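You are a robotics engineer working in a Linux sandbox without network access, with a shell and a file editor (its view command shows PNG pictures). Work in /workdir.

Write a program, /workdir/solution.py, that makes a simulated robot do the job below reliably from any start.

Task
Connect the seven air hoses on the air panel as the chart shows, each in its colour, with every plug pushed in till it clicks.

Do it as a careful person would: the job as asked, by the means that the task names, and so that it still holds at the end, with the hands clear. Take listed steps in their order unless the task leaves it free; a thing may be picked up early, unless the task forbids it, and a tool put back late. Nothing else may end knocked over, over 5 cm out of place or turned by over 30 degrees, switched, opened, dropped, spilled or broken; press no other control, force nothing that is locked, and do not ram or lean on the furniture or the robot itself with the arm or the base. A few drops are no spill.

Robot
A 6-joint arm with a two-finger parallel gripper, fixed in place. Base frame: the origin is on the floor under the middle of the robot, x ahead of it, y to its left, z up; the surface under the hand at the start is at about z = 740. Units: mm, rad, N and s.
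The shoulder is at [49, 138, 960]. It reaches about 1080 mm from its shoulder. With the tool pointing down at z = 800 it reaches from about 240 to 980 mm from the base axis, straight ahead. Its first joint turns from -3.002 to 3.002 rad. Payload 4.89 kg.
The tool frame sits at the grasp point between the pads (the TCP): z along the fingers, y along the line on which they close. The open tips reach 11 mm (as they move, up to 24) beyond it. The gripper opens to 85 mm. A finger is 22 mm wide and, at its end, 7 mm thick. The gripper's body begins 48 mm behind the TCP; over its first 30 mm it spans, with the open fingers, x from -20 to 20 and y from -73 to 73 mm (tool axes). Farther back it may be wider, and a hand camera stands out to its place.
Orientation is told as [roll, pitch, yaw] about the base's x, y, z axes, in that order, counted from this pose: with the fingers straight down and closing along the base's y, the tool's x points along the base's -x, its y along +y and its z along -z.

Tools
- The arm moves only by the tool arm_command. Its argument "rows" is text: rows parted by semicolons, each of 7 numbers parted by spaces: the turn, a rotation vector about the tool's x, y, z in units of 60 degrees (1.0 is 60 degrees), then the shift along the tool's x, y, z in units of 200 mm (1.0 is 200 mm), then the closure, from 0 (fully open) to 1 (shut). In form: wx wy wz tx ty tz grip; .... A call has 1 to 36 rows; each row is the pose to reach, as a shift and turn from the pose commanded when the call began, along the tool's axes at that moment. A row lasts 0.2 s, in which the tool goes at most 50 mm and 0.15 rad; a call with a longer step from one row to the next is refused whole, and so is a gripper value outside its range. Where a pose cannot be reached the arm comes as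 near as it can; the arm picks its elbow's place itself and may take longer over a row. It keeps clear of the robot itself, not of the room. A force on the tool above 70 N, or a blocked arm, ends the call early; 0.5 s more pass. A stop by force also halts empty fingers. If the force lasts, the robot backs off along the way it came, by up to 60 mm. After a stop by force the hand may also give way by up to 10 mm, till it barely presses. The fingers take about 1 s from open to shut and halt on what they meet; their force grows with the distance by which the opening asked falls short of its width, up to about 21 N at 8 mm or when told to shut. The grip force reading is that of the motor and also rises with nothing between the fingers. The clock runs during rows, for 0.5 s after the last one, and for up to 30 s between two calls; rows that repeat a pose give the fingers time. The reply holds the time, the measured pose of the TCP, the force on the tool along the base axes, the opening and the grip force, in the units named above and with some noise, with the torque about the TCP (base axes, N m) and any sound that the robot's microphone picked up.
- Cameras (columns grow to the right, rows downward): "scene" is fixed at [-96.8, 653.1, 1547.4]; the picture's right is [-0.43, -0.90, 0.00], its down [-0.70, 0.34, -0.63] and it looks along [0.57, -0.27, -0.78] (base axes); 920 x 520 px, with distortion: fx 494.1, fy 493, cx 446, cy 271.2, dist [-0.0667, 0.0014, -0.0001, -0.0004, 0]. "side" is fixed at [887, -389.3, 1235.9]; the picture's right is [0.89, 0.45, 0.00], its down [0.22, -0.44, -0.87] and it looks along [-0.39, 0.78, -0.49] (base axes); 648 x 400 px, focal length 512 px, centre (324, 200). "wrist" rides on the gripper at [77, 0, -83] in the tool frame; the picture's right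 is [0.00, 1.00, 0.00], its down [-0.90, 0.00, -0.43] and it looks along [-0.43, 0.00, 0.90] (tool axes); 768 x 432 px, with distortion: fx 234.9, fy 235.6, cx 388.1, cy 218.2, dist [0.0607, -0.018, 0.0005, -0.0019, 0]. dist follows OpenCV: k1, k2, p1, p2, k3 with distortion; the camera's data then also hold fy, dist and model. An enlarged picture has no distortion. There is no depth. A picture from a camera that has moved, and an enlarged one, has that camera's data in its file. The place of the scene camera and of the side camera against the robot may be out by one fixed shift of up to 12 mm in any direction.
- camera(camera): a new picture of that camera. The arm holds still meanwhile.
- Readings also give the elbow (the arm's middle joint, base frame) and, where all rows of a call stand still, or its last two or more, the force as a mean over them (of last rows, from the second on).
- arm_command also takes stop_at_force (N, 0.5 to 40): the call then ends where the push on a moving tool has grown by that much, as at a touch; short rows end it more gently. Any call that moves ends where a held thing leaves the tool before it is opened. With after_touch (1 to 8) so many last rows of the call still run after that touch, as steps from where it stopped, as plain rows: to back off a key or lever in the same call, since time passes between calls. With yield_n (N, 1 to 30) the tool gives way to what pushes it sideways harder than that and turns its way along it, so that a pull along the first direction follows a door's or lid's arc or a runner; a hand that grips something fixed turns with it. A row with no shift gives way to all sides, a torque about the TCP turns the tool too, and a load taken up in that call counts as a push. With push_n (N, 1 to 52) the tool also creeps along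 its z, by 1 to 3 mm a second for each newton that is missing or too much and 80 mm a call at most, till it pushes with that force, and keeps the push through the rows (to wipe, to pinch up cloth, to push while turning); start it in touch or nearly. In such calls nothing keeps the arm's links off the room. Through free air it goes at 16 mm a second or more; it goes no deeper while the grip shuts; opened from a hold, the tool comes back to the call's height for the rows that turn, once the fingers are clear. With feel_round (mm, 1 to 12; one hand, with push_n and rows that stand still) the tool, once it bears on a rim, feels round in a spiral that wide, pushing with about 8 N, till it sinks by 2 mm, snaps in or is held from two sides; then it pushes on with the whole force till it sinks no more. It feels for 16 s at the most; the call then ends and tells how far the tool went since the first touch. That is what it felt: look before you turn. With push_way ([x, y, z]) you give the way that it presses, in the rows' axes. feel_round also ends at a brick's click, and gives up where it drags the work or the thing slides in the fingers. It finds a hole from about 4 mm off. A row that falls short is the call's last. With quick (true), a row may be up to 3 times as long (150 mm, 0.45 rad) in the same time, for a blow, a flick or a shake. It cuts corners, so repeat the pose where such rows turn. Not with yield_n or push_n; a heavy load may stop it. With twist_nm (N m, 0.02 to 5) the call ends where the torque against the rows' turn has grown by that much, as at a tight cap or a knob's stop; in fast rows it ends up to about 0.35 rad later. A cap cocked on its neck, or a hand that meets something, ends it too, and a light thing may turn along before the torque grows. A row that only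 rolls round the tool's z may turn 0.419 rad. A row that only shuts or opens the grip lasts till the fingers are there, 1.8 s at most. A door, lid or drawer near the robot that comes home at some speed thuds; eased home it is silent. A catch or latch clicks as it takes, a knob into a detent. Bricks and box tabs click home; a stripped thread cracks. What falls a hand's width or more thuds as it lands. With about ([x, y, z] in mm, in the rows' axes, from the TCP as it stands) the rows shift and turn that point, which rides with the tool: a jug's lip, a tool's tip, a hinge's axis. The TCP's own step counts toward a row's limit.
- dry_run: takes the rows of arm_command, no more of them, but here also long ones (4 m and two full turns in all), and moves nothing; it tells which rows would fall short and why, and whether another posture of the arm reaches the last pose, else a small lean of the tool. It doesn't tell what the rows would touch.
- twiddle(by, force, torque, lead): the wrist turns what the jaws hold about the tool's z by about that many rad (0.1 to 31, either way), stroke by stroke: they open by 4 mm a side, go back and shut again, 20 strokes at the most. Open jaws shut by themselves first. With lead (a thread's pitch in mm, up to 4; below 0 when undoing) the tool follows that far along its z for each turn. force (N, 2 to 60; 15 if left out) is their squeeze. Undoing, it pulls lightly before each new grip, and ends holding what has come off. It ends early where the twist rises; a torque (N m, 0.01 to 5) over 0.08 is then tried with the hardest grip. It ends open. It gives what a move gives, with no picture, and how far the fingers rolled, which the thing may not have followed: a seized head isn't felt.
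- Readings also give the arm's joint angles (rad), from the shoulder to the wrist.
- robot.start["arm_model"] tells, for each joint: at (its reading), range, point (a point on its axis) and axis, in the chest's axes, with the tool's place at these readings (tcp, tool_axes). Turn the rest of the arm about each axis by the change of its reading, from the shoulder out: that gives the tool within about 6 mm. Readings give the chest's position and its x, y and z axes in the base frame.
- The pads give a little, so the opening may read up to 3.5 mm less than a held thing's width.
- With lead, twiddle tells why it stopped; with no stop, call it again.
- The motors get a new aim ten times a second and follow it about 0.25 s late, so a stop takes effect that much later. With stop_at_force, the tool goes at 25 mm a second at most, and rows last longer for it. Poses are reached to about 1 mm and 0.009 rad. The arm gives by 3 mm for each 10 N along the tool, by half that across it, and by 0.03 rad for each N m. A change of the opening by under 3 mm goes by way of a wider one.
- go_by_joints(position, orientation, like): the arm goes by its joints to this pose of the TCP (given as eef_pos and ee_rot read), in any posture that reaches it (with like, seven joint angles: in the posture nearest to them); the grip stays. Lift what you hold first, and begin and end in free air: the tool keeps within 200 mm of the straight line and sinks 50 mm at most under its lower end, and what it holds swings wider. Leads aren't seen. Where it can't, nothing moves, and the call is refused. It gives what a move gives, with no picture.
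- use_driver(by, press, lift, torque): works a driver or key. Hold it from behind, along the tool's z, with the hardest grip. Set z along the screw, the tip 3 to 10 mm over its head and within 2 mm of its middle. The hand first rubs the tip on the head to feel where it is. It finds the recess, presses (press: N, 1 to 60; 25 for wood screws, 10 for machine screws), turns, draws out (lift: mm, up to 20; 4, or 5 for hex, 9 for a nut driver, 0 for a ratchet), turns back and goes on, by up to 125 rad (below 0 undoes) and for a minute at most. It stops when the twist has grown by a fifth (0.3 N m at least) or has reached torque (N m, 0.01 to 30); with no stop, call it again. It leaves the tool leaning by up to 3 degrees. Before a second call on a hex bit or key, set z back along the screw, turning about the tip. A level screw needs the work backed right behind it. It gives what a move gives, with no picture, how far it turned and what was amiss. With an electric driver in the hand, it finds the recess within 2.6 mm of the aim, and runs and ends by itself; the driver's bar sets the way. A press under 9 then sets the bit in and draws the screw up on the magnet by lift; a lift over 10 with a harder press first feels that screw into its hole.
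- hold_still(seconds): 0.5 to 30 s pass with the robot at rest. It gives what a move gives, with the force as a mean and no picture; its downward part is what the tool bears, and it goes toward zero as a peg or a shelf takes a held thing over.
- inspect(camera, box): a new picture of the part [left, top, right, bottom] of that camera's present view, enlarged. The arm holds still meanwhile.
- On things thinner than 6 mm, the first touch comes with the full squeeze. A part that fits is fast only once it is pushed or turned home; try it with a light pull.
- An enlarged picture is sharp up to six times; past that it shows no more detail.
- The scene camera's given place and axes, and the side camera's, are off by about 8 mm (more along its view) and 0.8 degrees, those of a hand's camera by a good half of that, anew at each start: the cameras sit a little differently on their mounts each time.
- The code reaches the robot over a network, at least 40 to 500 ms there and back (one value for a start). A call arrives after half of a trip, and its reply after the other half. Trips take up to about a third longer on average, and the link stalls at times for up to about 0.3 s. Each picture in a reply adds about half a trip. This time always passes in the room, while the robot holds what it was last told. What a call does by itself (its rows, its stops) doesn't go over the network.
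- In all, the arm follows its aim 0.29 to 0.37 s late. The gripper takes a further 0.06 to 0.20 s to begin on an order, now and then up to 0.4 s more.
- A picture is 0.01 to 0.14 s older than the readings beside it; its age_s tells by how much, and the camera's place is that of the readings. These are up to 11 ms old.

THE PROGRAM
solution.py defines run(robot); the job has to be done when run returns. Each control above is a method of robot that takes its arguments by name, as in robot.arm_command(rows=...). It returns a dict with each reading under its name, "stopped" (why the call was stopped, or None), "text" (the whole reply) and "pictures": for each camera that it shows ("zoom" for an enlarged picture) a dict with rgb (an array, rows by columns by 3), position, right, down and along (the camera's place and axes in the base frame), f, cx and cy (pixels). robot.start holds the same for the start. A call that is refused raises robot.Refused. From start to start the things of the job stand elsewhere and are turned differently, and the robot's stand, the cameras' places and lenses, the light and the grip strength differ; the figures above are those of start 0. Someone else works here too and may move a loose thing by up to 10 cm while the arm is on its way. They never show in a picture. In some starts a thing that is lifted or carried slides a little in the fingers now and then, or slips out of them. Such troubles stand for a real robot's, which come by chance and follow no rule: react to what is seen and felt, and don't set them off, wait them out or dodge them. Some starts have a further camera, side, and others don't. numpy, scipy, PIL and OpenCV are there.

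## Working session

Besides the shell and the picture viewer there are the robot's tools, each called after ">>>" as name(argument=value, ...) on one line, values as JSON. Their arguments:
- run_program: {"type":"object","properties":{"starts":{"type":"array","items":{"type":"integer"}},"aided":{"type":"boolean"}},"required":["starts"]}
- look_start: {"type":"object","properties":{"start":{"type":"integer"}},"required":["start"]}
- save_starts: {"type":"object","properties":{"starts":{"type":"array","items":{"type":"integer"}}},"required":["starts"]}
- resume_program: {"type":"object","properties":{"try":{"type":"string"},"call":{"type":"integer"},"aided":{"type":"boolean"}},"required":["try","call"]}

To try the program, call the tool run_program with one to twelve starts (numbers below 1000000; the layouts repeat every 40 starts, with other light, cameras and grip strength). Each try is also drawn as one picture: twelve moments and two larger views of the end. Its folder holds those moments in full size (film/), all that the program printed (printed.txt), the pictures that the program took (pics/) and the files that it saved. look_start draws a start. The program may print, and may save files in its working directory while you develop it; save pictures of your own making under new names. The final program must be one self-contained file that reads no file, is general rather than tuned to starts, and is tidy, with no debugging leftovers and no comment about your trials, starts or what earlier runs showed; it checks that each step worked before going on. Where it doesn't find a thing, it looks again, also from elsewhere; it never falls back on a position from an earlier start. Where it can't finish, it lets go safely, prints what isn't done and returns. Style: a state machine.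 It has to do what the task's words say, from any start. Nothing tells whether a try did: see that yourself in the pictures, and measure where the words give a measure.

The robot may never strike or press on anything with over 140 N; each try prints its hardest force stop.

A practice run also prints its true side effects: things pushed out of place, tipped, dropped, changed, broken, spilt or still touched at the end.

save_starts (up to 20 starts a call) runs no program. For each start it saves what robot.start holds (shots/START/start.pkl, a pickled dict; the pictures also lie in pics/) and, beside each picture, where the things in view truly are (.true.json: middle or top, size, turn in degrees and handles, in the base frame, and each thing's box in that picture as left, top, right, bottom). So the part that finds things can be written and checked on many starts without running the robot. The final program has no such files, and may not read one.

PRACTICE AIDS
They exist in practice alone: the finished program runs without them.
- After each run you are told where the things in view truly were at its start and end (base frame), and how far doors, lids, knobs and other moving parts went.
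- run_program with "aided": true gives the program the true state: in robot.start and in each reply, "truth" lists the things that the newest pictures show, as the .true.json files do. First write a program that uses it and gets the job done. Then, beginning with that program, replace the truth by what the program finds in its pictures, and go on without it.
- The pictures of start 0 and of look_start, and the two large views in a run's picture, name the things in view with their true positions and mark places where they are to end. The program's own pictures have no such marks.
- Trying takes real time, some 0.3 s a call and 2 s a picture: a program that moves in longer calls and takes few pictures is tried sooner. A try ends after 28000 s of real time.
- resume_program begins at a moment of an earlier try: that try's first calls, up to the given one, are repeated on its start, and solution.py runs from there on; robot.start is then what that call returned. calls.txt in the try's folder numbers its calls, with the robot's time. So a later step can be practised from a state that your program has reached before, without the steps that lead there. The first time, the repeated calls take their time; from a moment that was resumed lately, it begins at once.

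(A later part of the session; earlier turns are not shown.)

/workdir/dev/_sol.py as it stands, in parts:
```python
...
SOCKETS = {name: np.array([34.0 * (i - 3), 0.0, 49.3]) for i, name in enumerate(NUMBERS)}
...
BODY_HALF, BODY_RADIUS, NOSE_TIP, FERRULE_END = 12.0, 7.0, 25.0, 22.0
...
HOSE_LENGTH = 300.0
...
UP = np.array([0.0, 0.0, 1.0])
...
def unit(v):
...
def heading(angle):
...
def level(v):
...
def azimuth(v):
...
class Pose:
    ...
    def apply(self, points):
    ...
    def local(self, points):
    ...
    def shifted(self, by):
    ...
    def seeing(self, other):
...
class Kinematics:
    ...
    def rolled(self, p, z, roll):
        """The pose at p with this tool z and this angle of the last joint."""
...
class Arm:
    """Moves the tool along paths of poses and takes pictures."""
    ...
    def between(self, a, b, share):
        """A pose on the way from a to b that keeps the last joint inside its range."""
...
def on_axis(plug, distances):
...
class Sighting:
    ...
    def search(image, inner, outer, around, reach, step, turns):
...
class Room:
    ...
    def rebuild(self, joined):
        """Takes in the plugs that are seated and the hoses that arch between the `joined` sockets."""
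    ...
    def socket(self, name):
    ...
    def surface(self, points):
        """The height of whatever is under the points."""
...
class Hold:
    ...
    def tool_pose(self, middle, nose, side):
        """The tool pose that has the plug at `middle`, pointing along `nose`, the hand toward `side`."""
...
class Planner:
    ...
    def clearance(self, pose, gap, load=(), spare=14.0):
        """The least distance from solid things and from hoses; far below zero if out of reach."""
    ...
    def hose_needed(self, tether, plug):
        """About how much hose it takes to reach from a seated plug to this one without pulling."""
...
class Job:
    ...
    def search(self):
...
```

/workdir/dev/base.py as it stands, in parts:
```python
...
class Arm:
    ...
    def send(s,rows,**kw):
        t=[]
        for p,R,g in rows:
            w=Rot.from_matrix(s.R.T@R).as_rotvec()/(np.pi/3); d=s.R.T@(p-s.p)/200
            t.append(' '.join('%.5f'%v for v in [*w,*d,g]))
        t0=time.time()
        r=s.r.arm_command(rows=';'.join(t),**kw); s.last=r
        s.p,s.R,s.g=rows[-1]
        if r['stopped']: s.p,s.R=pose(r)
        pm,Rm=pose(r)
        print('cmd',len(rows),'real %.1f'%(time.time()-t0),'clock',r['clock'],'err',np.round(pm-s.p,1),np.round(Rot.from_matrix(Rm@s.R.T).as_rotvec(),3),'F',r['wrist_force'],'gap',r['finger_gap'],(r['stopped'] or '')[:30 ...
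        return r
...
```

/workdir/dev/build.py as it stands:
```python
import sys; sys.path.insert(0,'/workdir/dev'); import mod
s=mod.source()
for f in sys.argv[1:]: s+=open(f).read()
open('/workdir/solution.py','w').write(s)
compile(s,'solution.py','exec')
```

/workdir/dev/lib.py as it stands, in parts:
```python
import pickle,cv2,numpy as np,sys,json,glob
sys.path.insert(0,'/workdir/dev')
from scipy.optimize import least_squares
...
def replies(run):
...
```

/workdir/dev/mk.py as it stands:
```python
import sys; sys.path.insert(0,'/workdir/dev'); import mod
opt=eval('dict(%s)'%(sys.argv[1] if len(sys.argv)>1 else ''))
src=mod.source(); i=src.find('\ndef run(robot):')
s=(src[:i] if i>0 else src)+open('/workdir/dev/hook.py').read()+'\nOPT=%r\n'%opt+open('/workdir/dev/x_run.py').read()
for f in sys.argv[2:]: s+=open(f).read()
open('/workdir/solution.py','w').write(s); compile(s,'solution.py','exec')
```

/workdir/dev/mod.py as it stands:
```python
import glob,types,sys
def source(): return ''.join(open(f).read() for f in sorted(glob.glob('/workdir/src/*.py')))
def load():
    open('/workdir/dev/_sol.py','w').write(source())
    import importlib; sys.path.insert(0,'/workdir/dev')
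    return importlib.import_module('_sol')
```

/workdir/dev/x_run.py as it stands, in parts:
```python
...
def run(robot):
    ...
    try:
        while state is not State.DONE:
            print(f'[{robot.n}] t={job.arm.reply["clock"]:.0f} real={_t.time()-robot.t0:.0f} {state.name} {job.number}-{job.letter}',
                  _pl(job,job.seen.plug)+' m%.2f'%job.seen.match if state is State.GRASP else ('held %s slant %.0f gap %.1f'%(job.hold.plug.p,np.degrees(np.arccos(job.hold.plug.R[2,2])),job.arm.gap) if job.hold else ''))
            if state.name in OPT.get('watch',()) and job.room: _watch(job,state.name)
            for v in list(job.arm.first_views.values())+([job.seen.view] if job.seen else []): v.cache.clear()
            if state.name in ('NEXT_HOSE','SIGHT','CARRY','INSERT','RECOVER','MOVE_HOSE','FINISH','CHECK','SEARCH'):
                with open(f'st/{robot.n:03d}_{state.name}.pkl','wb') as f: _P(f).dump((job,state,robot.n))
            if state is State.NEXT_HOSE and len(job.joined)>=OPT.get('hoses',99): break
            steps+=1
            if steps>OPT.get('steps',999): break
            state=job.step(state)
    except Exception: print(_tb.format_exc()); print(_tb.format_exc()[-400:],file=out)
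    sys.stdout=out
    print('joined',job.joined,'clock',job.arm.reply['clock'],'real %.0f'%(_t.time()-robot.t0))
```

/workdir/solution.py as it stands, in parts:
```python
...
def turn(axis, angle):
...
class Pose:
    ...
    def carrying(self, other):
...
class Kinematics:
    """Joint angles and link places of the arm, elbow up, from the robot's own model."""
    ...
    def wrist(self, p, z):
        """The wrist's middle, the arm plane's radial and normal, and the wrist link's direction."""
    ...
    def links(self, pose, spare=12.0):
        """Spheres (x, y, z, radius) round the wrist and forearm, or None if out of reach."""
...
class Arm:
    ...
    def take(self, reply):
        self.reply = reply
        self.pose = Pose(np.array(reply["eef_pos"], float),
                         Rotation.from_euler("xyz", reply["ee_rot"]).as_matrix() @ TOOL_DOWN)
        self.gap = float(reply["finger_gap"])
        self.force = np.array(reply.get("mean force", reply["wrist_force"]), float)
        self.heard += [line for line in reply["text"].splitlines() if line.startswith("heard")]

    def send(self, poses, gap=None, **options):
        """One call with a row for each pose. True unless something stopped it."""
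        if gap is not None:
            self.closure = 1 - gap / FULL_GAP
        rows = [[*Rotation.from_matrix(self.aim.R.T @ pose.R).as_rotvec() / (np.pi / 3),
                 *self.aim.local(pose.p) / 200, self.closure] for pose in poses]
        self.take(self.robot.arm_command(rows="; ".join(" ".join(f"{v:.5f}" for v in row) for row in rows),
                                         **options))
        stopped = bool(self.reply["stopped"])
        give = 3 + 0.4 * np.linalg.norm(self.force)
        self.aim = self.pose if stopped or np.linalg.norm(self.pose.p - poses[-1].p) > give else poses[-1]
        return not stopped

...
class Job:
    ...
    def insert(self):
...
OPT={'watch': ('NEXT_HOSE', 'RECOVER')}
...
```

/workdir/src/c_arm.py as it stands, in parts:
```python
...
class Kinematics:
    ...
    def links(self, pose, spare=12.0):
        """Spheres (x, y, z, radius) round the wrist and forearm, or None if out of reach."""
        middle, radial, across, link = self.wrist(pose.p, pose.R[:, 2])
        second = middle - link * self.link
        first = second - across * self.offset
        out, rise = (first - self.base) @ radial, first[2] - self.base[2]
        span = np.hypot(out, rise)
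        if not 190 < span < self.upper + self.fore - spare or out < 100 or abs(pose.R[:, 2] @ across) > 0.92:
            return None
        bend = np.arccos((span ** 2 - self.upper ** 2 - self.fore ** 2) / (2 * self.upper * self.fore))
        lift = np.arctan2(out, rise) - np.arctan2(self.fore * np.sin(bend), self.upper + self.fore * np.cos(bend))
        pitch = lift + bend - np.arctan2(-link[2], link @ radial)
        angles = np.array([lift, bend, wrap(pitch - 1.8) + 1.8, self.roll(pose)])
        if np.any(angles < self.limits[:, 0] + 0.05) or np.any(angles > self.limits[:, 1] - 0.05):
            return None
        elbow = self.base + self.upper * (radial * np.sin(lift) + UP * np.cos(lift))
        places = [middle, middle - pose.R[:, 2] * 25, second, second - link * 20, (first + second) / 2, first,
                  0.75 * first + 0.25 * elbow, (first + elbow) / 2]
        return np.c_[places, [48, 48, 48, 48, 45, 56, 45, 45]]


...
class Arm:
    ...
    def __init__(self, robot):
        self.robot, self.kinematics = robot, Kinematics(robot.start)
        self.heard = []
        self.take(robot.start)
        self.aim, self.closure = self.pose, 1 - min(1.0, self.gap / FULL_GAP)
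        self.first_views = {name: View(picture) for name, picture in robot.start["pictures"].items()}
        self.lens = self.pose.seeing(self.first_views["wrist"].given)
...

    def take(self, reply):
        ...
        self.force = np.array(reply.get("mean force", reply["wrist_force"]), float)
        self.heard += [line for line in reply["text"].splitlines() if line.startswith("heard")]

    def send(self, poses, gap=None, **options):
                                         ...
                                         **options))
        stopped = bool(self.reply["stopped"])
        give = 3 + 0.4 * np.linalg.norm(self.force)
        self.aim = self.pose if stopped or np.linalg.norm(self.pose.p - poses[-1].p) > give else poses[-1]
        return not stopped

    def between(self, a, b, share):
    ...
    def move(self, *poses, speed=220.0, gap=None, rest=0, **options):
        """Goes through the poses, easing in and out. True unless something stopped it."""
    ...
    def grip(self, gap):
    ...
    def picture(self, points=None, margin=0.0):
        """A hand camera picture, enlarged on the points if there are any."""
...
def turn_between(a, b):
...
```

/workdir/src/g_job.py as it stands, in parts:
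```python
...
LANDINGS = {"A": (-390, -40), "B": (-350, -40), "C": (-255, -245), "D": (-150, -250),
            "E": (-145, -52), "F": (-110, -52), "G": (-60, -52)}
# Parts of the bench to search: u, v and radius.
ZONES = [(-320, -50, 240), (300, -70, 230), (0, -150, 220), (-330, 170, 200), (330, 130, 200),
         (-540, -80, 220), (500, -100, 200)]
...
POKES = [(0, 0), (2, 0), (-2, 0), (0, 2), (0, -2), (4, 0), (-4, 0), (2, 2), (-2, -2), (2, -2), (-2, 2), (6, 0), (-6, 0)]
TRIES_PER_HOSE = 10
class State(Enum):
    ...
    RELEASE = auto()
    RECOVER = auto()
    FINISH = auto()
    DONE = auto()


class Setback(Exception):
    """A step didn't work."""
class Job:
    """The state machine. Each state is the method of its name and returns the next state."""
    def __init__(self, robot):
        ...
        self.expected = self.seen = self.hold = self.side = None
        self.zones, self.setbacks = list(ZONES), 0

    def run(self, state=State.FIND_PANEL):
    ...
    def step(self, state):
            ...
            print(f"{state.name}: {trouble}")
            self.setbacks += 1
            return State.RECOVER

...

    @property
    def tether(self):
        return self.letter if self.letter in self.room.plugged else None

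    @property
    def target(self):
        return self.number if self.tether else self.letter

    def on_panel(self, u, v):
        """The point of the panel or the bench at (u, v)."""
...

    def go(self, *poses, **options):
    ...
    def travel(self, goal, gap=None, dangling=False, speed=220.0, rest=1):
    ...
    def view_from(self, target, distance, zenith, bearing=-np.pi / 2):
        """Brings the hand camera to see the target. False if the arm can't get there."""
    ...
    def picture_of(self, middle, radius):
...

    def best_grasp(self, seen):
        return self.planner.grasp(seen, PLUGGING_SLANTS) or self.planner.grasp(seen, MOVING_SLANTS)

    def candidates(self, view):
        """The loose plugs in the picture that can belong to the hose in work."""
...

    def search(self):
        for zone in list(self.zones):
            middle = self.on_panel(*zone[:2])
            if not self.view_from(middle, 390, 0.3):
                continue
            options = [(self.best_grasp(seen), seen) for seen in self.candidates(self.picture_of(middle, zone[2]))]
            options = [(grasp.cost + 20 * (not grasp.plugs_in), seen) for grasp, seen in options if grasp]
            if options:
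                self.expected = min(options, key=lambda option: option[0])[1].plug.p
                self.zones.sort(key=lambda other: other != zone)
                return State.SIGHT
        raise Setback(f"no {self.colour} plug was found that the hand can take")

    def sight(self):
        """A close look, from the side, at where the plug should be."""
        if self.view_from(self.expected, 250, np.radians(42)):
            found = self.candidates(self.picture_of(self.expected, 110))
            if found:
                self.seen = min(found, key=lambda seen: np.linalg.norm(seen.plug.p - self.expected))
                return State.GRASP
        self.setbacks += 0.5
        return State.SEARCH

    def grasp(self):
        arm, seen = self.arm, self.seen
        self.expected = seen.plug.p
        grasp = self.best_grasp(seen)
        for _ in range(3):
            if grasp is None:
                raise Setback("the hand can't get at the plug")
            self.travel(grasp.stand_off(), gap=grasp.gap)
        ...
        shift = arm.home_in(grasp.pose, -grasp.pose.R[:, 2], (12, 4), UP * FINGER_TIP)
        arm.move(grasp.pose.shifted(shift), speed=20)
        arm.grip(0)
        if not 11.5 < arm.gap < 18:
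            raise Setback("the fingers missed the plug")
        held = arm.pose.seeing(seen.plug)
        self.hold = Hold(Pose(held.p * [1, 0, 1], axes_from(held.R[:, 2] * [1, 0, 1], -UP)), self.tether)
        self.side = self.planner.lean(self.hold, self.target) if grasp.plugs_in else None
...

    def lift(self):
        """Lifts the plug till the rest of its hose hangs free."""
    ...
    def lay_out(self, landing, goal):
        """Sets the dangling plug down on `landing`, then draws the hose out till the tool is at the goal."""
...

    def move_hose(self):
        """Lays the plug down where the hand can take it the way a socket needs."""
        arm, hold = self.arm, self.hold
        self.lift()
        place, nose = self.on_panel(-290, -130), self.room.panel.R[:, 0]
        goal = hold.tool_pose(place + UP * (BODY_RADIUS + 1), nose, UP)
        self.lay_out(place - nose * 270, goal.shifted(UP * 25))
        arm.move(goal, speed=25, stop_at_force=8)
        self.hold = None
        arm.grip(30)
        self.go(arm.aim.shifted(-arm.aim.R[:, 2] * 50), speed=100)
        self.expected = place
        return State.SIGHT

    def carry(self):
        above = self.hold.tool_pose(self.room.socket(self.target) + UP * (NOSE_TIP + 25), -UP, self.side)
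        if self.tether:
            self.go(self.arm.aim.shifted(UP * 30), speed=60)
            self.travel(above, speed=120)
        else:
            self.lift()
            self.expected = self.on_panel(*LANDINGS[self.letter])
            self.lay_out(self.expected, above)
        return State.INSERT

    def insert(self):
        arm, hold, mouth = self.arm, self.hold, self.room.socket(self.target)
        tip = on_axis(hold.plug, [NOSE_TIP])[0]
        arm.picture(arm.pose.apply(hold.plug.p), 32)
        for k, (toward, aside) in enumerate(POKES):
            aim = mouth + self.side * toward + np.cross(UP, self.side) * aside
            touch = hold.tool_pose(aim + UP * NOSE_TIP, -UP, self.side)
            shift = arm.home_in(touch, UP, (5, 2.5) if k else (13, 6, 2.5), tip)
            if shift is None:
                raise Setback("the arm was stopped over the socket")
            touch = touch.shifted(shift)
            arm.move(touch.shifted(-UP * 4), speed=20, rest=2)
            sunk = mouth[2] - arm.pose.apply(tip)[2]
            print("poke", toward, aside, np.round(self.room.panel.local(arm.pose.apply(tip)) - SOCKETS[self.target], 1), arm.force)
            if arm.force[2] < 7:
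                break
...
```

```bash
cd /workdir && grep -l feel_round runs/*/solution.py; cat > /tmp/t1.py <<'E'
import sys; sys.path.insert(0,'/workdir/dev')
from lib import *
import mod; S=mod.load()
R=replies('010_start0')
def pose(r): return S.Pose(np.array(r['eef_pos']),Rot.from_euler('xyz',r['ee_rot']).as_matrix()@S.TOOL_DOWN)
K=S.Kinematics(R[0][2]); print(K.base,K.upper,K.fore,K.offset,K.link,K.tool,K.limits)
a=pose(R[222][2])
for i,row in enumerate(R[223][1]['rows'].split(';')):
    v=np.array(row.split(),float); p=a.carrying(S.Pose(v[3:6]*200,S.turn(v[:3]*np.pi/3,1)))
    if i%3==0 or 25<i<31: print(i+1,p.p,p.R[:,2],K.wrist(p.p,p.R[:,2])[0],K.links(p) is not None)
for s,idx in ((28,(36,37,38,39)),(35,(82,83,84,85)),(24,(103,104,105,106))):
    R=replies(f'010_start{s}')
    for i in idx:
        n,kw,r=R[i]
        if n=='arm_command': print(s,i,len(kw['rows'].split(';')),r['eef_pos'],r['ee_rot'],r['wrist_force'],r.get('mean force'),r['torque'],r['finger_gap'],r['finger_force'])
E
python3 /tmp/t1.py; cat runs/010_start0/printed.txt | tail -5
```

```text
[ 60.2   0.1 960.1] 425.03657728508153 392.0140557382802 134.00608 100.01048942195573 242.00997 [[-1.66  1.95]
 [ 0.03  2.86]
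 [-1.15  4.76]
 [-3.05  3.05]]
1 [ 796.41  207.17 1149.89] [-0.16  0.69 -0.7 ] [ 835.69   39.11 1319.54] True
4 [ 741.25  151.72 1149.82] [-0.16  0.69 -0.7 ] [ 780.53  -16.34 1319.47] True
7 [ 679.2    89.34 1149.74] [-0.16  0.69 -0.7 ] [ 718.48  -78.72 1319.38] True
10 [ 617.15   26.96 1149.66] [-0.16  0.69 -0.7 ] [ 656.43 -141.1  1319.3 ] True
13 [ 554.8    75.17 1149.97] [-0.09  0.69 -0.72] [ 575.96  -91.52 1324.14] True
16 [ 492.42  137.22 1150.33] [-0.    0.68 -0.74] [ 493.05  -26.72 1328.35] True
19 [ 430.05  199.27 1150.69] [ 0.08  0.66 -0.75] [ 410.14   39.32 1331.21] True
22 [ 368.39  260.6  1151.05] [ 0.17  0.64 -0.75] [ 328.33  105.78 1332.69] True
25 [ 316.91  311.81 1151.35] [ 0.23  0.62 -0.75] [ 260.25  162.15 1332.89] True
27 [ 284.62  343.94 1151.54] [ 0.28  0.6  -0.75] [ 217.68  197.91 1332.55] True
28 [ 267.69  360.78 1151.64] [ 0.3   0.6  -0.75] [ 195.42  216.78 1332.22] True
29 [ 249.62  378.76 1151.74] [ 0.32  0.59 -0.74] [ 171.7   237.   1331.75] True
30 [ 229.94  398.33 1151.85] [ 0.35  0.58 -0.74] [ 145.93  259.13 1331.12] True
31 [ 209.16  419.   1151.98] [ 0.37  0.56 -0.74] [ 118.78  282.61 1330.3 ] True
34 [ 146.78  481.05 1152.34] [ 0.45  0.53 -0.72] [  37.77  353.78 1326.95] True
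28 36 1 [700.0, 165.6, 828.6] [-0.002, -0.787, 0.791] [-0.9, 0.3, -0.1] None [0.0, -0.02, 0.01] 16.1 37.7
28 37 4 [699.5, 165.2, 825.9] [-0.004, -0.792, 0.792] [1.0, 0.1, 4.7] [0.39, 0.28, 4.19] [0.08, -0.07, 0.02] 16.1 37.9
28 38 5 [700.6, 165.9, 823.5] [-0.01, -0.812, 0.801] [1.4, 3.3, 20.9] [0.07, 2.39, 22.65] [0.31, -0.31, 0.0] 16.1 38.0
28 39 3 [700.3, 165.8, 820.7] [-0.012, -0.812, 0.803] [0.8, 2.0, 23.5] [0.39, 2.64, 23.62] [0.33, -0.33, 0.03] 16.1 37.8
35 82 1 [777.5, 228.5, 829.1] [-0.003, -0.777, 0.79] [-0.3, -0.5, 0.0] None [0.02, -0.01, 0.02] 16.0 31.3
35 83 4 [777.0, 229.1, 825.9] [-0.009, -0.782, 0.794] [-0.8, -1.8, 5.1] [0.24, -1.52, 4.28] [-0.03, -0.05, 0.0] 16.0 31.0
35 84 5 [778.0, 229.7, 824.8] [-0.014, -0.803, 0.801] [-0.5, 2.1, 23.8] [-0.67, 2.47, 22.74] [0.33, -0.26, 0.05] 16.0 30.8
35 85 6 [777.3, 229.8, 810.0] [-0.002, -0.787, 0.785] [3.4, 2.5, 23.5] [3.32, 3.02, 23.36] [0.31, -0.38, 0.01] 16.0 30.8
24 103 1 [838.6, 417.5, 833.9] [-0.001, -0.782, -0.778] [-0.6, 0.6, -1.0] None [0.04, 0.02, 0.0] 16.0 31.1
24 104 4 [838.2, 416.7, 828.6] [0.0, -0.784, -0.78] [2.0, 0.3, 0.7] [1.2, -0.04, 1.16] [-0.02, -0.07, 0.05] 16.0 30.4
24 105 5 [838.0, 417.1, 822.4] [0.002, -0.791, -0.782] [-1.6, -1.1, 9.2] [-0.95, -0.91, 8.99] [-0.18, -0.09, -0.05] 16.0 31.1
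24 106 3 [838.0, 417.0, 821.6] [0.002, -0.792, -0.783] [-2.5, -1.8, 12.6] [-1.57, -1.56, 11.75] [-0.23, -0.12, -0.03] 16.0 31.3
joined [('G', '7'), ('E', '6'), ('F', '5'), ('B', '4')] clock 383.9 real 430
```

```bash
cd /workdir && cat > dev/x_dry.py <<'E'

def run(robot):
    import re
    arm=Arm(robot); K=arm.kinematics; f=open('log.txt','w')
    def lift_of(pose):
        middle, radial, across, link = K.wrist(pose.p, pose.R[:, 2])
        first = middle - link * K.link - across * K.offset
        out, rise = (first - K.base) @ radial, first[2] - K.base[2]; span=np.hypot(out,rise)
        bend = np.arccos(np.clip((span ** 2 - K.upper ** 2 - K.fore ** 2) / (2 * K.upper * K.fore),-1,1))
        return out,rise,np.arctan2(out, rise) - np.arctan2(K.fore * np.sin(bend), K.upper + K.fore * np.cos(bend)),bend,azimuth(radial)
    first=True
    for az in (-10,20,50,80):
      for z in (780,950,1150,1280):
        for lean,la in ((0,0),(0.8,0),(0.8,1.5),(0.8,-1.5)):
            a=np.radians(az); zt=heading(a+la)*np.sin(lean)-UP*np.cos(lean)
            ps=[K.rolled(heading(a)*r+UP*z,zt,0) for r in np.linspace(650,200,31)]
            ps=[arm.between(arm.aim,ps[0],s) for s in (0.25,0.5,0.75)]+ps
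            rows=[[*Rotation.from_matrix(arm.aim.R.T@p.R).as_rotvec()/(np.pi/3),*arm.aim.local(p.p)/200,0] for p in ps]
            try: r=robot.dry_run(rows="; ".join(" ".join(f"{v:.5f}" for v in row) for row in rows))
            except robot.Refused as e: print('ref',e,file=f); continue
            if first: print({k:v for k,v in r.items() if k!='pictures'},file=f); first=False
            m=re.search(r'row (\d+): ([^;]*)',r['text'])
            if m:
                p=ps[int(m[1])-1]; print(az,z,lean,la,'r=%.0f'%np.hypot(*p.p[:2]),m[2][:45],'out %.0f rise %.0f lift %.2f bend %.2f az %.2f'%lift_of(p),K.links(p) is not None,file=f)
            else: print(az,z,lean,la,r['text'][:100],file=f)
E
python3 dev/build.py dev/x_dry.py
```

```text
(no output)
```

>>> run_program(starts=[0])

```text
start 0: the program ran to its end; ended at 10 s after 64 calls; force stops 0; side effects: none; picture: runs/011_start0/film.png
truly, at the start (base frame, mm): blue air hose middle [221.0, 602.0, 745.0]; blue hose plug middle [314.0, 576.0, 747.0], turned -99.0 degrees; blue hose plug middle [319.0, 619.0, 747.0], turned 160.0 degrees; yellow air hose middle [780.0, 110.0, 744.0]; yellow hose plug middle [689.0, 144.0, 747.0], turned 125.0 degrees; yellow hose plug middle [713.0, 182.0, 747.0], turned 129.0 degrees; blue air hose middle [657.0, 7.0, 744.0]; blue hose plug middle [576.0, 63.0, 747.0], turned 137.0 degrees; blue hose plug middle [608.0, 93.0, 747.0], turned 134.0 degrees; yellow air hose middle [96.0, 529.0, 744.0]; yellow hose plug middle [173.0, 463.0, 747.0], turned 165.0 degrees; yellow hose plug middle [188.0, 504.0, 747.0], turned 140.0 degrees; yellow air hose middle [425.0, 688.0, 744.0]; yellow hose plug middle [515.0, 648.0, 747.0], turned 177.0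 degrees; yellow hose plug middle [524.0, 691.0, 747.0], turned 162.0 degrees; blue air hose middle [841.0, 145.0, 744.0]
truly, at the end (base frame, mm): blue air hose middle [221.0, 602.0, 745.0]; blue hose plug middle [314.0, 576.0, 747.0], turned -99.0 degrees; blue hose plug middle [319.0, 619.0, 747.0], turned 160.0 degrees; yellow air hose middle [780.0, 110.0, 744.0]; yellow hose plug middle [689.0, 144.0, 747.0], turned 125.0 degrees; yellow hose plug middle [713.0, 182.0, 747.0], turned 129.0 degrees; blue air hose middle [657.0, 7.0, 744.0]; blue hose plug middle [576.0, 63.0, 747.0], turned 137.0 degrees; blue hose plug middle [608.0, 93.0, 747.0], turned 134.0 degrees; yellow air hose middle [96.0, 529.0, 744.0]; yellow hose plug middle [173.0, 463.0, 747.0], turned 165.0 degrees; yellow hose plug middle [188.0, 504.0, 747.0], turned 140.0 degrees; yellow air hose middle [425.0, 688.0, 744.0]; yellow hose plug middle [515.0, 648.0, 747.0], turned 177.0 degrees; yellow hose plug middle [524.0, 691.0, 747.0], turned 162.0 degrees; blue air hose middle [841.0, 145.0, 744.0]
```

```bash
cd /workdir && cut -c1-330 runs/011_start0/log.txt | head -2; tail -n +2 runs/011_start0/log.txt | cut -c1-140 | sed 's/the arm would //' | grep -n "True"; grep -c False runs/011_start0/log.txt
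```

```text
{'stopped': None, 'text': "would fall short: row 26, 27, 28, 29, 30, 31, 32, 33, 34 (row 26: the arm would meet the robot's body; short by 10.0 mm and 0.017 rad; no clear posture reaches the last pose from here)", 'would fall short': "row 26, 27, 28, 29, 30, 31, 32, 33, 34 (row 26: the arm would meet the robot's body; short by 1
-10 780 0 0 r=320 the arm would meet the robot's body out 124 rise 62 lift -0.06 bend 2.81 az -0.75 False
7:-10 950 0.8 1.5 r=290 meet the robot's body out 179 rise 226 lift -0.44 bend 2.42 az -1.36 True
15:-10 1280 0.8 1.5 r=275 meet the robot's body out 167 rise 557 lift -0.45 bend 1.56 az -1.42 True
23:20 950 0.8 1.5 r=290 meet the robot's body out 158 rise 225 lift -0.50 bend 2.46 az -0.78 True
24:20 950 0.8 -1.5 r=275 meet the robot's body out 151 rise 178 lift -0.44 bend 2.57 az 0.61 True
28:20 1150 0.8 -1.5 r=335 meet the robot's body out 202 rise 373 lift -0.46 bend 2.05 az 0.56 True
32:20 1280 0.8 -1.5 r=320 meet the robot's body out 189 rise 504 lift -0.45 bend 1.71 az 0.57 True
37:50 950 0 0 r=350 meet the robot's body out 185 rise 232 lift -0.43 bend 2.40 az 0.58 True
39:50 950 0.8 1.5 r=275 meet the robot's body out 144 rise 224 lift -0.55 bend 2.48 az -0.19 True
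40:50 950 0.8 -1.5 r=275 meet the robot's body out 187 rise 184 lift -0.33 bend 2.49 az 1.21 True
41:50 1150 0 0 r=395 meet the robot's body out 233 rise 432 lift -0.38 bend 1.85 az 0.62 True
42:50 1150 0.8 0 r=500 meet the robot's body out 187 rise 289 lift -0.48 bend 2.28 az 0.55 True
44:50 1150 0.8 -1.5 r=365 meet the robot's body out 260 rise 377 lift -0.31 bend 1.95 az 1.12 True
45:50 1280 0 0 r=335 meet the robot's body out 168 rise 562 lift -0.44 bend 1.54 az 0.56 True
46:50 1280 0.8 0 r=530 meet the robot's body out 220 rise 418 lift -0.41 bend 1.91 az 0.59 True
48:50 1280 0.8 -1.5 r=350 meet the robot's body out 248 rise 508 lift -0.31 bend 1.62 az 1.14 True
53:80 950 0 0 r=350 meet the robot's body out 217 rise 232 lift -0.32 bend 2.35 az 1.17 True
55:80 950 0.8 1.5 r=260 meet the robot's body out 149 rise 222 lift -0.53 bend 2.48 az 0.41 True
56:80 950 0.8 -1.5 r=305 meet the robot's body out 243 rise 183 lift -0.16 bend 2.38 az 1.71 True
57:80 1150 0 0 r=395 meet the robot's body out 265 rise 432 lift -0.30 bend 1.81 az 1.20 True
58:80 1150 0.8 0 r=515 meet the robot's body out 238 rise 288 lift -0.33 bend 2.20 az 1.16 True
59:80 1150 0.8 1.5 r=365 meet the robot's body out 249 rise 410 lift -0.34 bend 1.89 az 0.69 True
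60:80 1150 0.8 -1.5 r=380 meet the robot's body out 306 rise 377 lift -0.20 bend 1.87 az 1.65 True
61:80 1280 0 0 r=365 meet the robot's body out 233 rise 562 lift -0.30 bend 1.46 az 1.18 True
62:80 1280 0.8 0 r=530 meet the robot's body out 254 rise 418 lift -0.33 bend 1.86 az 1.17 True
64:80 1280 0.8 -1.5 r=380 meet the robot's body out 306 rise 507 lift -0.18 bend 1.52 az 1.65 True
26
```

```bash
cd /workdir && python3 - <<'E'
import re
p='src/c_arm.py'; s=open(p).read()
s=s.replace('''        if np.any(angles < self.limits[:, 0] + 0.05) or np.any(angles > self.limits[:, 1] - 0.05):
            return None
''','''        meets_body = lift < -0.38 + 0.22 * max(0.0, azimuth(radial) - 0.45)
        if meets_body or np.any(angles < self.limits[:, 0] + 0.05) or np.any(angles > self.limits[:, 1] - 0.05):
            return None
''')
s=s.replace('''        self.heard = []
''','''        self.clicked = False
''')
s=s.replace('''        self.heard += [line for line in reply["text"].splitlines() if line.startswith("heard")]
''','''        self.clicked |= any(line.startswith("heard") and ("snap" in line or "click" in line)
                            for line in reply["text"].splitlines())
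''')
s=s.replace('''        stopped = bool(self.reply["stopped"])
        give = 3 + 0.4 * np.linalg.norm(self.force)
        self.aim = self.pose if stopped or np.linalg.norm(self.pose.p - poses[-1].p) > give else poses[-1]
        return not stopped
''','''        stopped = bool(self.reply["stopped"]) or "out of reach" in self.reply["text"]
        resting = len(poses) > 1 and poses[-1] is poses[-2] and np.linalg.norm(self.force) < 2
        astray = np.linalg.norm(self.pose.p - poses[-1].p) > 5 or turn_between(self.pose, poses[-1]) > 0.03
        self.aim = self.pose if stopped or resting and astray else poses[-1]
        return not stopped
''')
open(p,'w').write(s)

p='src/g_job.py'; s=open(p).read()
a=s.index('    def move_hose(self):'); 
s=s[:a]+'''    def move_hose(self):
        """Lays the plug down where the hand can take it anew, the way a socket needs."""
        arm, hold = self.arm, self.hold
        place, nose, goal = self.free_spot()
        if hold.tether:
            self.go(arm.aim.shifted(UP * 30), speed=60)
            self.travel(goal.shifted(UP * 25), speed=120)
        else:
            self.lift()
            self.lay_out(place - nose * 270, goal.shifted(UP * 25))
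        arm.move(goal, speed=25, stop_at_force=8)
        self.open_hand(30)
        self.expected = place
        return State.SIGHT

    def free_spot(self):
        """A place and a heading to lay the held plug down, and the tool pose for it."""
        hold, options = self.hold, []
        for k, spot in enumerate(LANDINGS.values() if hold.tether else LAY_BYS):
            place = self.on_panel(*spot)
            nose = unit(level(place - self.room.socket(hold.tether))) if hold.tether else self.room.panel.R[:, 0]
            goal = hold.tool_pose(place + UP * (BODY_RADIUS + 1), nose, UP)
            solid, soft = self.planner.clearance(goal, 30)
            needed = self.planner.hose_needed(hold.tether, goal.carrying(hold.plug)) if hold.tether else 240
            if solid > -1 and needed < HOSE_LENGTH - 10:
                options.append((abs(needed - 240) + 3 * max(0.0, 20 - soft) + 80 * self.shunned(place), k,
                                place, nose, goal))
        if not options:
            raise Setback("there is no place to lay the plug down")
        return min(options)[2:]

    def carry(self):
        above = self.hold.tool_pose(self.room.socket(self.target) + UP * (NOSE_TIP + 25), -UP, self.side)
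        if self.tether:
            self.go(self.arm.aim.shifted(UP * 30), speed=60)
            self.travel(above, speed=120)
        else:
            self.lift()
            self.expected = self.on_panel(*LANDINGS[self.letter])
            self.lay_out(self.expected, above)
        return State.INSERT

    def insert(self):
        """Tries the plug at the socket's middle, then round it, till it goes in and clicks."""
        mouth, heights = self.room.socket(self.target), [13, 6, 2.5]
        for toward, aside in POKES:
            spot = mouth + self.side * toward + np.cross(UP, self.side) * aside
            touch = self.hold.tool_pose(spot + UP * NOSE_TIP, -UP, self.side)
            sunk = self.press(touch, heights)
            if self.arm.clicked:
                return State.RELEASE
            if toward == aside == 0 and 2 < abs(sunk) < 8:
                mouth = mouth - UP * (sunk - 1)
            self.go(touch.shifted(UP * max(4, 3 - sunk)), speed=40)
            heights = [5, 2.5]
        raise Setback("the plug didn't find the socket")

    def press(self, touch, heights):
        """Lowers the plug by way of the heights to `touch` and on, till it clicks or sticks.

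        Returns how far past `touch` it got.
        """
        arm, tip = self.arm, on_axis(self.hold.plug, [NOSE_TIP])[0]
        heights, shift, arm.clicked = [*heights, -4], np.zeros(3), False
        while True:
            height = heights.pop(0)
            self.go(touch.shifted(shift + UP * height), speed=55 if height > 0 else 20, rest=2 * (height < 3))
            error = touch.apply(tip) - arm.pose.apply(tip)
            sunk, push = error[2], arm.force[2]
            print("   press", height, np.round(self.room.panel.local(arm.pose.apply(tip)) - SOCKETS[self.target], 1), arm.force, arm.clicked)  # DEV
            if arm.clicked or push > (7 if sunk < 3 else 18) or sunk > 19 or height < -35:
                return sunk
            if height > 0 and push < 3:
                shift += error + UP * height
            if not heights:
                heights = [height - (4 if sunk > 2.2 and push < 12 else 2.5)]

    def open_hand(self, gap):
        """Lets go and backs off."""
        arm, self.hold = self.arm, None
        arm.grip(gap)
        if not arm.move(arm.aim.shifted(-arm.aim.R[:, 2] * 60), speed=90):
            arm.move(arm.aim.shifted(UP * 40), speed=60)

    def release(self):
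        self.room.plugged[self.target] = self.colour
        if self.hold.tether:
            self.joined.append((self.letter, self.number))
        self.room.rebuild(self.joined)
        self.arm.move(self.arm.pose, speed=30)
        self.open_hand(24)
        return State.SIGHT if self.tether else State.NEXT_HOSE

    def recover(self):
        """Frees the hand, then tries again, or goes on to the next hose."""
        if not self.links:
            return State.FIND_PANEL if self.setbacks < 4 else State.FINISH
        if self.hold and self.arm.gap > 10:
            return State.LET_GO if self.failed is State.MOVE_HOSE else State.MOVE_HOSE
        if self.failed not in (State.SEARCH, State.SIGHT):
            self.open_hand(max(self.arm.gap, 28))
        return State.SEARCH

    def let_go(self):
        """Lowers the plug onto whatever is under it."""
        arm = self.arm
        plug = arm.aim.carrying(self.hold.plug).p
        drop = min(plug[2] - self.room.surface(plug)[0], self.planner.clearance(arm.aim, arm.gap)[0] + 10)
        arm.move(arm.aim.shifted(-UP * max(drop, 0)), speed=25, stop_at_force=6)
        self.open_hand(30)
        return State.SEARCH

    def finish(self):
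        for number, letter, colour in self.links or []:
            if (letter, number) not in self.joined:
                print(f"Not done: {colour} hose {number}-{letter}")
        if not self.links:
            print("Not done: any hose; the panel or its chart could not be made out")
        elif not self.view_from(self.on_panel(0, -70), 420, 0.3):
            self.arm.move(self.arm.aim.shifted(UP * 80))
        return State.DONE


def run(robot):
    Job(robot).run()
'''
s=s.replace('''    RECOVER = auto()
''','''    RECOVER = auto()
    LET_GO = auto()
''')
s=s.replace('''# Parts of the bench to search''','''# Where a loose hose is laid out, along u, to be taken up anew.
LAY_BYS = [(-290, -130), (-290, -50), (-250, -220), (-100, -245)]
# Parts of the bench to search''')
s=s.replace('''        self.zones, self.setbacks = list(ZONES), 0
''','''        self.zones, self.bad_places = list(ZONES), []
        self.setbacks, self.failed = 0, None
''')
s=s.replace('''            self.setbacks += 1
            return State.RECOVER''','''            self.setbacks, self.failed = self.setbacks + 1, state
            return State.RECOVER''')
s=s.replace('''        return self.letter if self.letter in self.room.plugged else None
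''','''        """The socket that the hose in work is plugged into at one end only, or None."""
        seated = [name for name in (self.letter, self.number) if name in self.room.plugged]
        return seated[0] if len(seated) == 1 else None
''')
s=s.replace('''        return self.number if self.tether else self.letter
''','''        return self.number if self.letter in self.room.plugged else self.letter
''')
s=s.replace('''    def best_grasp(self, seen):''','''    def shunned(self, place):
        """How often the hand has failed to take a plug here."""
        return sum(np.linalg.norm(place - bad) < 35 for bad in self.bad_places)

    def best_grasp(self, seen):''')
a=s.index('    def search(self):'); b=s.index('    def grasp(self):')
s=s[:a]+'''    def search(self):
        if self.setbacks >= TRIES_PER_HOSE:
            return State.NEXT_HOSE
        zones = list(self.zones)
        if self.tether:
            zones = sorted((zone for zone in zones if np.hypot(*(zone[:2] - SOCKETS[self.tether][:2])) < zone[2] + 260),
                           key=lambda zone: np.linalg.norm(self.on_panel(*zone[:2]) - self.expected))
        for zone in zones:
            middle = self.on_panel(*zone[:2])
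            if not self.view_from(middle, 390, 0.3 + 0.15 * (self.setbacks % 3), self.bearing):
                continue
            options = [(self.best_grasp(seen), seen) for seen in self.candidates(self.picture_of(middle, zone[2]))]
            options = [(grasp.cost + 20 * (not grasp.plugs_in) + 12 * self.shunned(seen.plug.p), seen)
                       for grasp, seen in options if grasp]
            if options:
                self.expected = min(options, key=lambda option: option[0])[1].plug.p
                self.zones.sort(key=lambda other: other != zone)
                return State.SIGHT
        raise Setback(f"no {self.colour} plug was found that the hand can take")

    def sight(self):
        """A close look, from the side, at where the plug should be."""
        found = self.view_from(self.expected, 250, np.radians(42), self.bearing) and self.candidates(
            self.picture_of(self.expected, 110))
        if not found:
            raise Setback("the plug is not where it was expected")
        self.seen = min(found, key=lambda seen: np.linalg.norm(seen.plug.p - self.expected))
        return State.GRASP

'''+s[b:]
s=s.replace('''    def on_panel(self, u, v):''','''    @property
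    def bearing(self):
        """Where to look from: from the front, and from elsewhere after each setback."""
        return np.radians(-90 + (0, 0, 35, -35, 65, -65)[self.setbacks % 6])

    def on_panel(self, u, v):''')
s=s.replace('''        self.expected = seen.plug.p
        grasp = self.best_grasp(seen)
''','''        self.expected = seen.plug.p
        self.bad_places.append(seen.plug.p)
        grasp = self.best_grasp(seen)
''')
s=s.replace('''        held = arm.pose.seeing(seen.plug)
''','''        self.bad_places.pop()
        held = arm.pose.seeing(seen.plug)
''')
s=s.replace('''        arm.move(grasp.pose.shifted(shift), speed=20)
''','''        if shift is None:
            raise Setback("the hand met something on its way to the plug")
        self.go(grasp.pose.shifted(shift), speed=20)
''')
open(p,'w').write(s)

p='dev/x_run.py'; s=open(p).read()
s=s.replace('''            if state is State.NEXT_HOSE and len''','''            if state.name in ('CARRY','INSERT') and OPT.get('inhand'): job.arm.picture(job.arm.pose.apply(job.hold.plug.p),32)
            if state is State.NEXT_HOSE and len''')
open(p,'w').write(s)
E
python3 dev/mk.py "watch=('NEXT_HOSE','RECOVER'),cams=('side','scene'),inhand=1"
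```

```text
(no output)
```

>>> run_program(starts=[0,24,28,35])

```text
start 0: the program ran to its end; ended at 1644 s after 3322 calls; force stops 0; side effects: none; picture: runs/012_start0/film.png
truly, at the start (base frame, mm): blue air hose middle [221.0, 602.0, 745.0]; blue hose plug middle [314.0, 576.0, 747.0], turned -99.0 degrees; blue hose plug middle [319.0, 619.0, 747.0], turned 160.0 degrees; yellow air hose middle [780.0, 110.0, 744.0]; yellow hose plug middle [689.0, 144.0, 747.0], turned 125.0 degrees; yellow hose plug middle [713.0, 182.0, 747.0], turned 129.0 degrees; blue air hose middle [657.0, 7.0, 744.0]; blue hose plug middle [576.0, 63.0, 747.0], turned 137.0 degrees; blue hose plug middle [608.0, 93.0, 747.0], turned 134.0 degrees; yellow air hose middle [96.0, 529.0, 744.0]; yellow hose plug middle [173.0, 463.0, 747.0], turned 165.0 degrees; yellow hose plug middle [188.0, 504.0, 747.0], turned 140.0 degrees; yellow air hose middle [425.0, 688.0, 744.0]; yellow hose plug middle [515.0, 648.0, 747.0], turned 177.0 degrees; yellow hose plug middle [524.0, 691.0, 747.0], turned 162.0 degrees; blue air hose middle [841.0, 145.0, 744.0]
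truly, at the end (base frame, mm): blue air hose middle [541.0, 335.0, 826.0]; blue hose plug middle [543.0, 280.0, 797.0], turned -134.0 degrees; blue hose plug middle [605.0, 367.0, 801.0], turned -166.0 degrees; yellow air hose middle [530.0, 321.0, 804.0]; yellow hose plug middle [581.0, 392.0, 801.0], turned -45.0 degrees; yellow hose plug middle [579.0, 223.0, 771.0], turned 141.0 degrees; blue air hose middle [498.0, 355.0, 838.0]; blue hose plug middle [533.0, 440.0, 802.0], turned 74.0 degrees; blue hose plug middle [415.0, 316.0, 757.0], turned 62.0 degrees; yellow air hose middle [476.0, 405.0, 816.0]; yellow hose plug middle [557.0, 416.0, 801.0], turned 36.0 degrees; yellow hose plug middle [393.0, 430.0, 798.0], turned -14.0 degrees; yellow air hose middle [510.0, 345.0, 799.0]; yellow hose plug middle [517.0, 374.0, 792.0], turned -149.0 degrees; yellow hose plug middle [570.0, 253.0, 798.0], turned -134.0 degrees; blue air hose middle [841.0, 145.0, 744.0]
joined [('G', '7'), ('E', '6'), ('F', '5'), ('B', '4'), ('A', '3')] clock 1085.8 real 3281

start 24: the program ran to its end; ended at 446 s after 3045 calls; force stops 0; side effects: none; picture: runs/012_start24/film.png
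truly, at the start (base frame, mm): blue air hose middle [532.0, 675.0, 744.0]; blue hose plug middle [585.0, 593.0, 747.0], turned 140.0 degrees; blue hose plug middle [616.0, 624.0, 747.0], turned 135.0 degrees; yellow air hose middle [1012.0, 116.0, 746.0]; yellow hose plug middle [937.0, 178.0, 747.0], turned 55.0 degrees; yellow hose plug middle [971.0, 204.0, 747.0], turned -47.0 degrees; blue air hose middle [934.0, 30.0, 744.0]; blue hose plug middle [849.0, 78.0, 747.0], turned 141.0 degrees; blue hose plug middle [879.0, 110.0, 747.0], turned 138.0 degrees; yellow air hose middle [403.0, 548.0, 744.0]; yellow hose plug middle [463.0, 470.0, 747.0], turned 149.0 degrees; yellow hose plug middle [491.0, 504.0, 747.0], turned 134.0 degrees; yellow air hose middle [577.0, 785.0, 744.0]; yellow hose plug middle [616.0, 695.0, 747.0], turned 135.0 degrees; yellow hose plug middle [651.0, 721.0, 747.0], turned 120.0 degrees; blue air hose middle [1047.0, 158.0, 744.0]
truly, at the end (base frame, mm): blue air hose middle [809.0, 415.0, 815.0]; blue hose plug middle [715.0, 514.0, 787.0], turned -136.0 degrees; blue hose plug middle [791.0, 316.0, 797.0], turned -135.0 degrees; yellow air hose middle [1012.0, 116.0, 746.0]; yellow hose plug middle [937.0, 178.0, 747.0], turned 55.0 degrees; yellow hose plug middle [971.0, 204.0, 747.0], turned -47.0 degrees; blue air hose middle [934.0, 30.0, 744.0]; blue hose plug middle [849.0, 78.0, 747.0], turned 141.0 degrees; blue hose plug middle [879.0, 110.0, 747.0], turned 138.0 degrees; yellow air hose middle [403.0, 548.0, 744.0]; yellow hose plug middle [463.0, 470.0, 747.0], turned 149.0 degrees; yellow hose plug middle [491.0, 504.0, 747.0], turned 134.0 degrees; yellow air hose middle [577.0, 785.0, 744.0]; yellow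 hose plug middle [616.0, 695.0, 747.0], turned 135.0 degrees; yellow hose plug middle [651.0, 721.0, 747.0], turned 120.0 degrees; blue air hose middle [1047.0, 158.0, 744.0]
joined [('G', '7')] clock 175.3 real 2239

start 28: the program ran to its end; ended at 1413 s after 686 calls; force stops 1, the hardest at 70 N; side effects: ap yellow hose3 a on the floor; ap yellow hose3 b on the floor; picture: runs/012_start28/film.png
truly, at the start (base frame, mm): blue air hose middle [375.0, 621.0, 744.0]; blue hose plug middle [419.0, 534.0, 747.0], turned 157.0 degrees; blue hose plug middle [454.0, 561.0, 747.0], turned 147.0 degrees; yellow air hose middle [853.0, 34.0, 744.0]; yellow hose plug middle [788.0, 107.0, 747.0], turned 125.0 degrees; yellow hose plug middle [827.0, 128.0, 747.0], turned 114.0 degrees; blue air hose middle [695.0, -40.0, 743.0]; blue hose plug middle [650.0, 47.0, 747.0], turned 104.0 degrees; blue hose plug middle [692.0, 58.0, 747.0], turned 51.0 degrees; yellow air hose middle [281.0, 530.0, 746.0]; yellow hose plug middle [279.0, 431.0, 747.0], turned 172.0 degrees; yellow hose plug middle [322.0, 441.0, 747.0], turned -82.0 degrees; yellow air hose middle [441.0, 651.0, 744.0]; yellow hose plug middle [497.0, 569.0, 747.0], turned 122.0 degrees; yellow hose plug middle [525.0, 602.0, 747.0], turned 103.0 degrees; blue air hose middle [942.0, 238.0, 744.0]
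truly, at the end (base frame, mm): blue air hose middle [558.0, 418.0, 883.0]; blue hose plug middle [639.0, 404.0, 801.0], turned 75.0 degrees; blue hose plug middle [469.0, 424.0, 797.0], turned -134.0 degrees; yellow air hose middle [662.0, 454.0, 827.0]; yellow hose plug middle [664.0, 381.0, 802.0], turned 95.0 degrees; yellow hose plug middle [713.0, 441.0, 747.0], turned 90.0 degrees; blue air hose middle [718.0, 304.0, 838.0]; blue hose plug middle [649.0, 244.0, 797.0], turned 48.0 degrees; blue hose plug middle [711.0, 333.0, 802.0], turned -41.0 degrees; yellow air hose middle [421.0, 318.0, 11.0]; yellow hose plug middle [521.0, 196.0, 8.0], turned 20.0 degrees; yellow hose plug middle [274.0, 383.0, 8.0], turned -117.0 degrees; yellow air hose middle [704.0, 303.0, 838.0]; yellow hose plug middle [676.0, 218.0, 797.0], turned -134.0 degrees; yellow hose plug middle [687.0, 356.0, 802.0], turned -145.0 degrees; blue air hose middle [328.0, 537.0, 745.0]
joined [('G', '7'), ('E', '6'), ('F', '5'), ('B', '4'), ('A', '3')] clock 1412.4 real 1510

start 35: the program ran to its end; ended at 2183 s after 3166 calls; force stops 0; side effects: none; picture: runs/012_start35/film.png
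truly, at the start (base frame, mm): blue air hose middle [532.0, 609.0, 744.0]; blue hose plug middle [572.0, 519.0, 747.0], turned 131.0 degrees; blue hose plug middle [607.0, 545.0, 747.0], turned 126.0 degrees; yellow air hose middle [1012.0, 48.0, 744.0]; yellow hose plug middle [922.0, 86.0, 747.0], turned 150.0 degrees; yellow hose plug middle [948.0, 122.0, 747.0], turned 140.0 degrees; blue air hose middle [943.0, -34.0, 744.0]; blue hose plug middle [855.0, 8.0, 747.0], turned 145.0 degrees; blue hose plug middle [882.0, 43.0, 747.0], turned 142.0 degrees; yellow air hose middle [388.0, 490.0, 744.0]; yellow hose plug middle [423.0, 398.0, 747.0], turned 132.0 degrees; yellow hose plug middle [459.0, 422.0, 747.0], turned 117.0 degrees; yellow air hose middle [671.0, 725.0, 744.0]; yellow hose plug middle [722.0, 641.0, 747.0], turned 143.0 degrees; yellow hose plug middle [754.0, 671.0, 747.0], turned 127.0 degrees; blue air hose middle [1065.0, 103.0, 744.0]
truly, at the end (base frame, mm): blue air hose middle [748.0, 318.0, 810.0]; blue hose plug middle [790.0, 245.0, 797.0], turned -134.0 degrees; blue hose plug middle [833.0, 318.0, 782.0], turned 47.0 degrees; yellow air hose middle [789.0, 317.0, 875.0]; yellow hose plug middle [741.0, 310.0, 783.0], turned -17.0 degrees; yellow hose plug middle [804.0, 380.0, 802.0], turned -85.0 degrees; blue air hose middle [714.0, 456.0, 832.0]; blue hose plug middle [611.0, 424.0, 797.0], turned 46.0 degrees; blue hose plug middle [781.0, 404.0, 801.0], turned -44.0 degrees; yellow air hose middle [785.0, 290.0, 856.0]; yellow hose plug middle [817.0, 218.0, 797.0], turned -134.0 degrees; yellow hose plug middle [829.0, 356.0, 801.0], turned -131.0 degrees; yellow air hose middle [671.0, 725.0, 744.0]; yellow hose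 plug middle [722.0, 641.0, 747.0], turned 143.0 degrees; yellow hose plug middle [754.0, 671.0, 747.0], turned 127.0 degrees; blue air hose middle [780.0, 275.0, 821.0]
joined [('G', '7'), ('E', '6'), ('F', '5'), ('B', '4'), ('A', '3')] clock 985.8 real 3366
```

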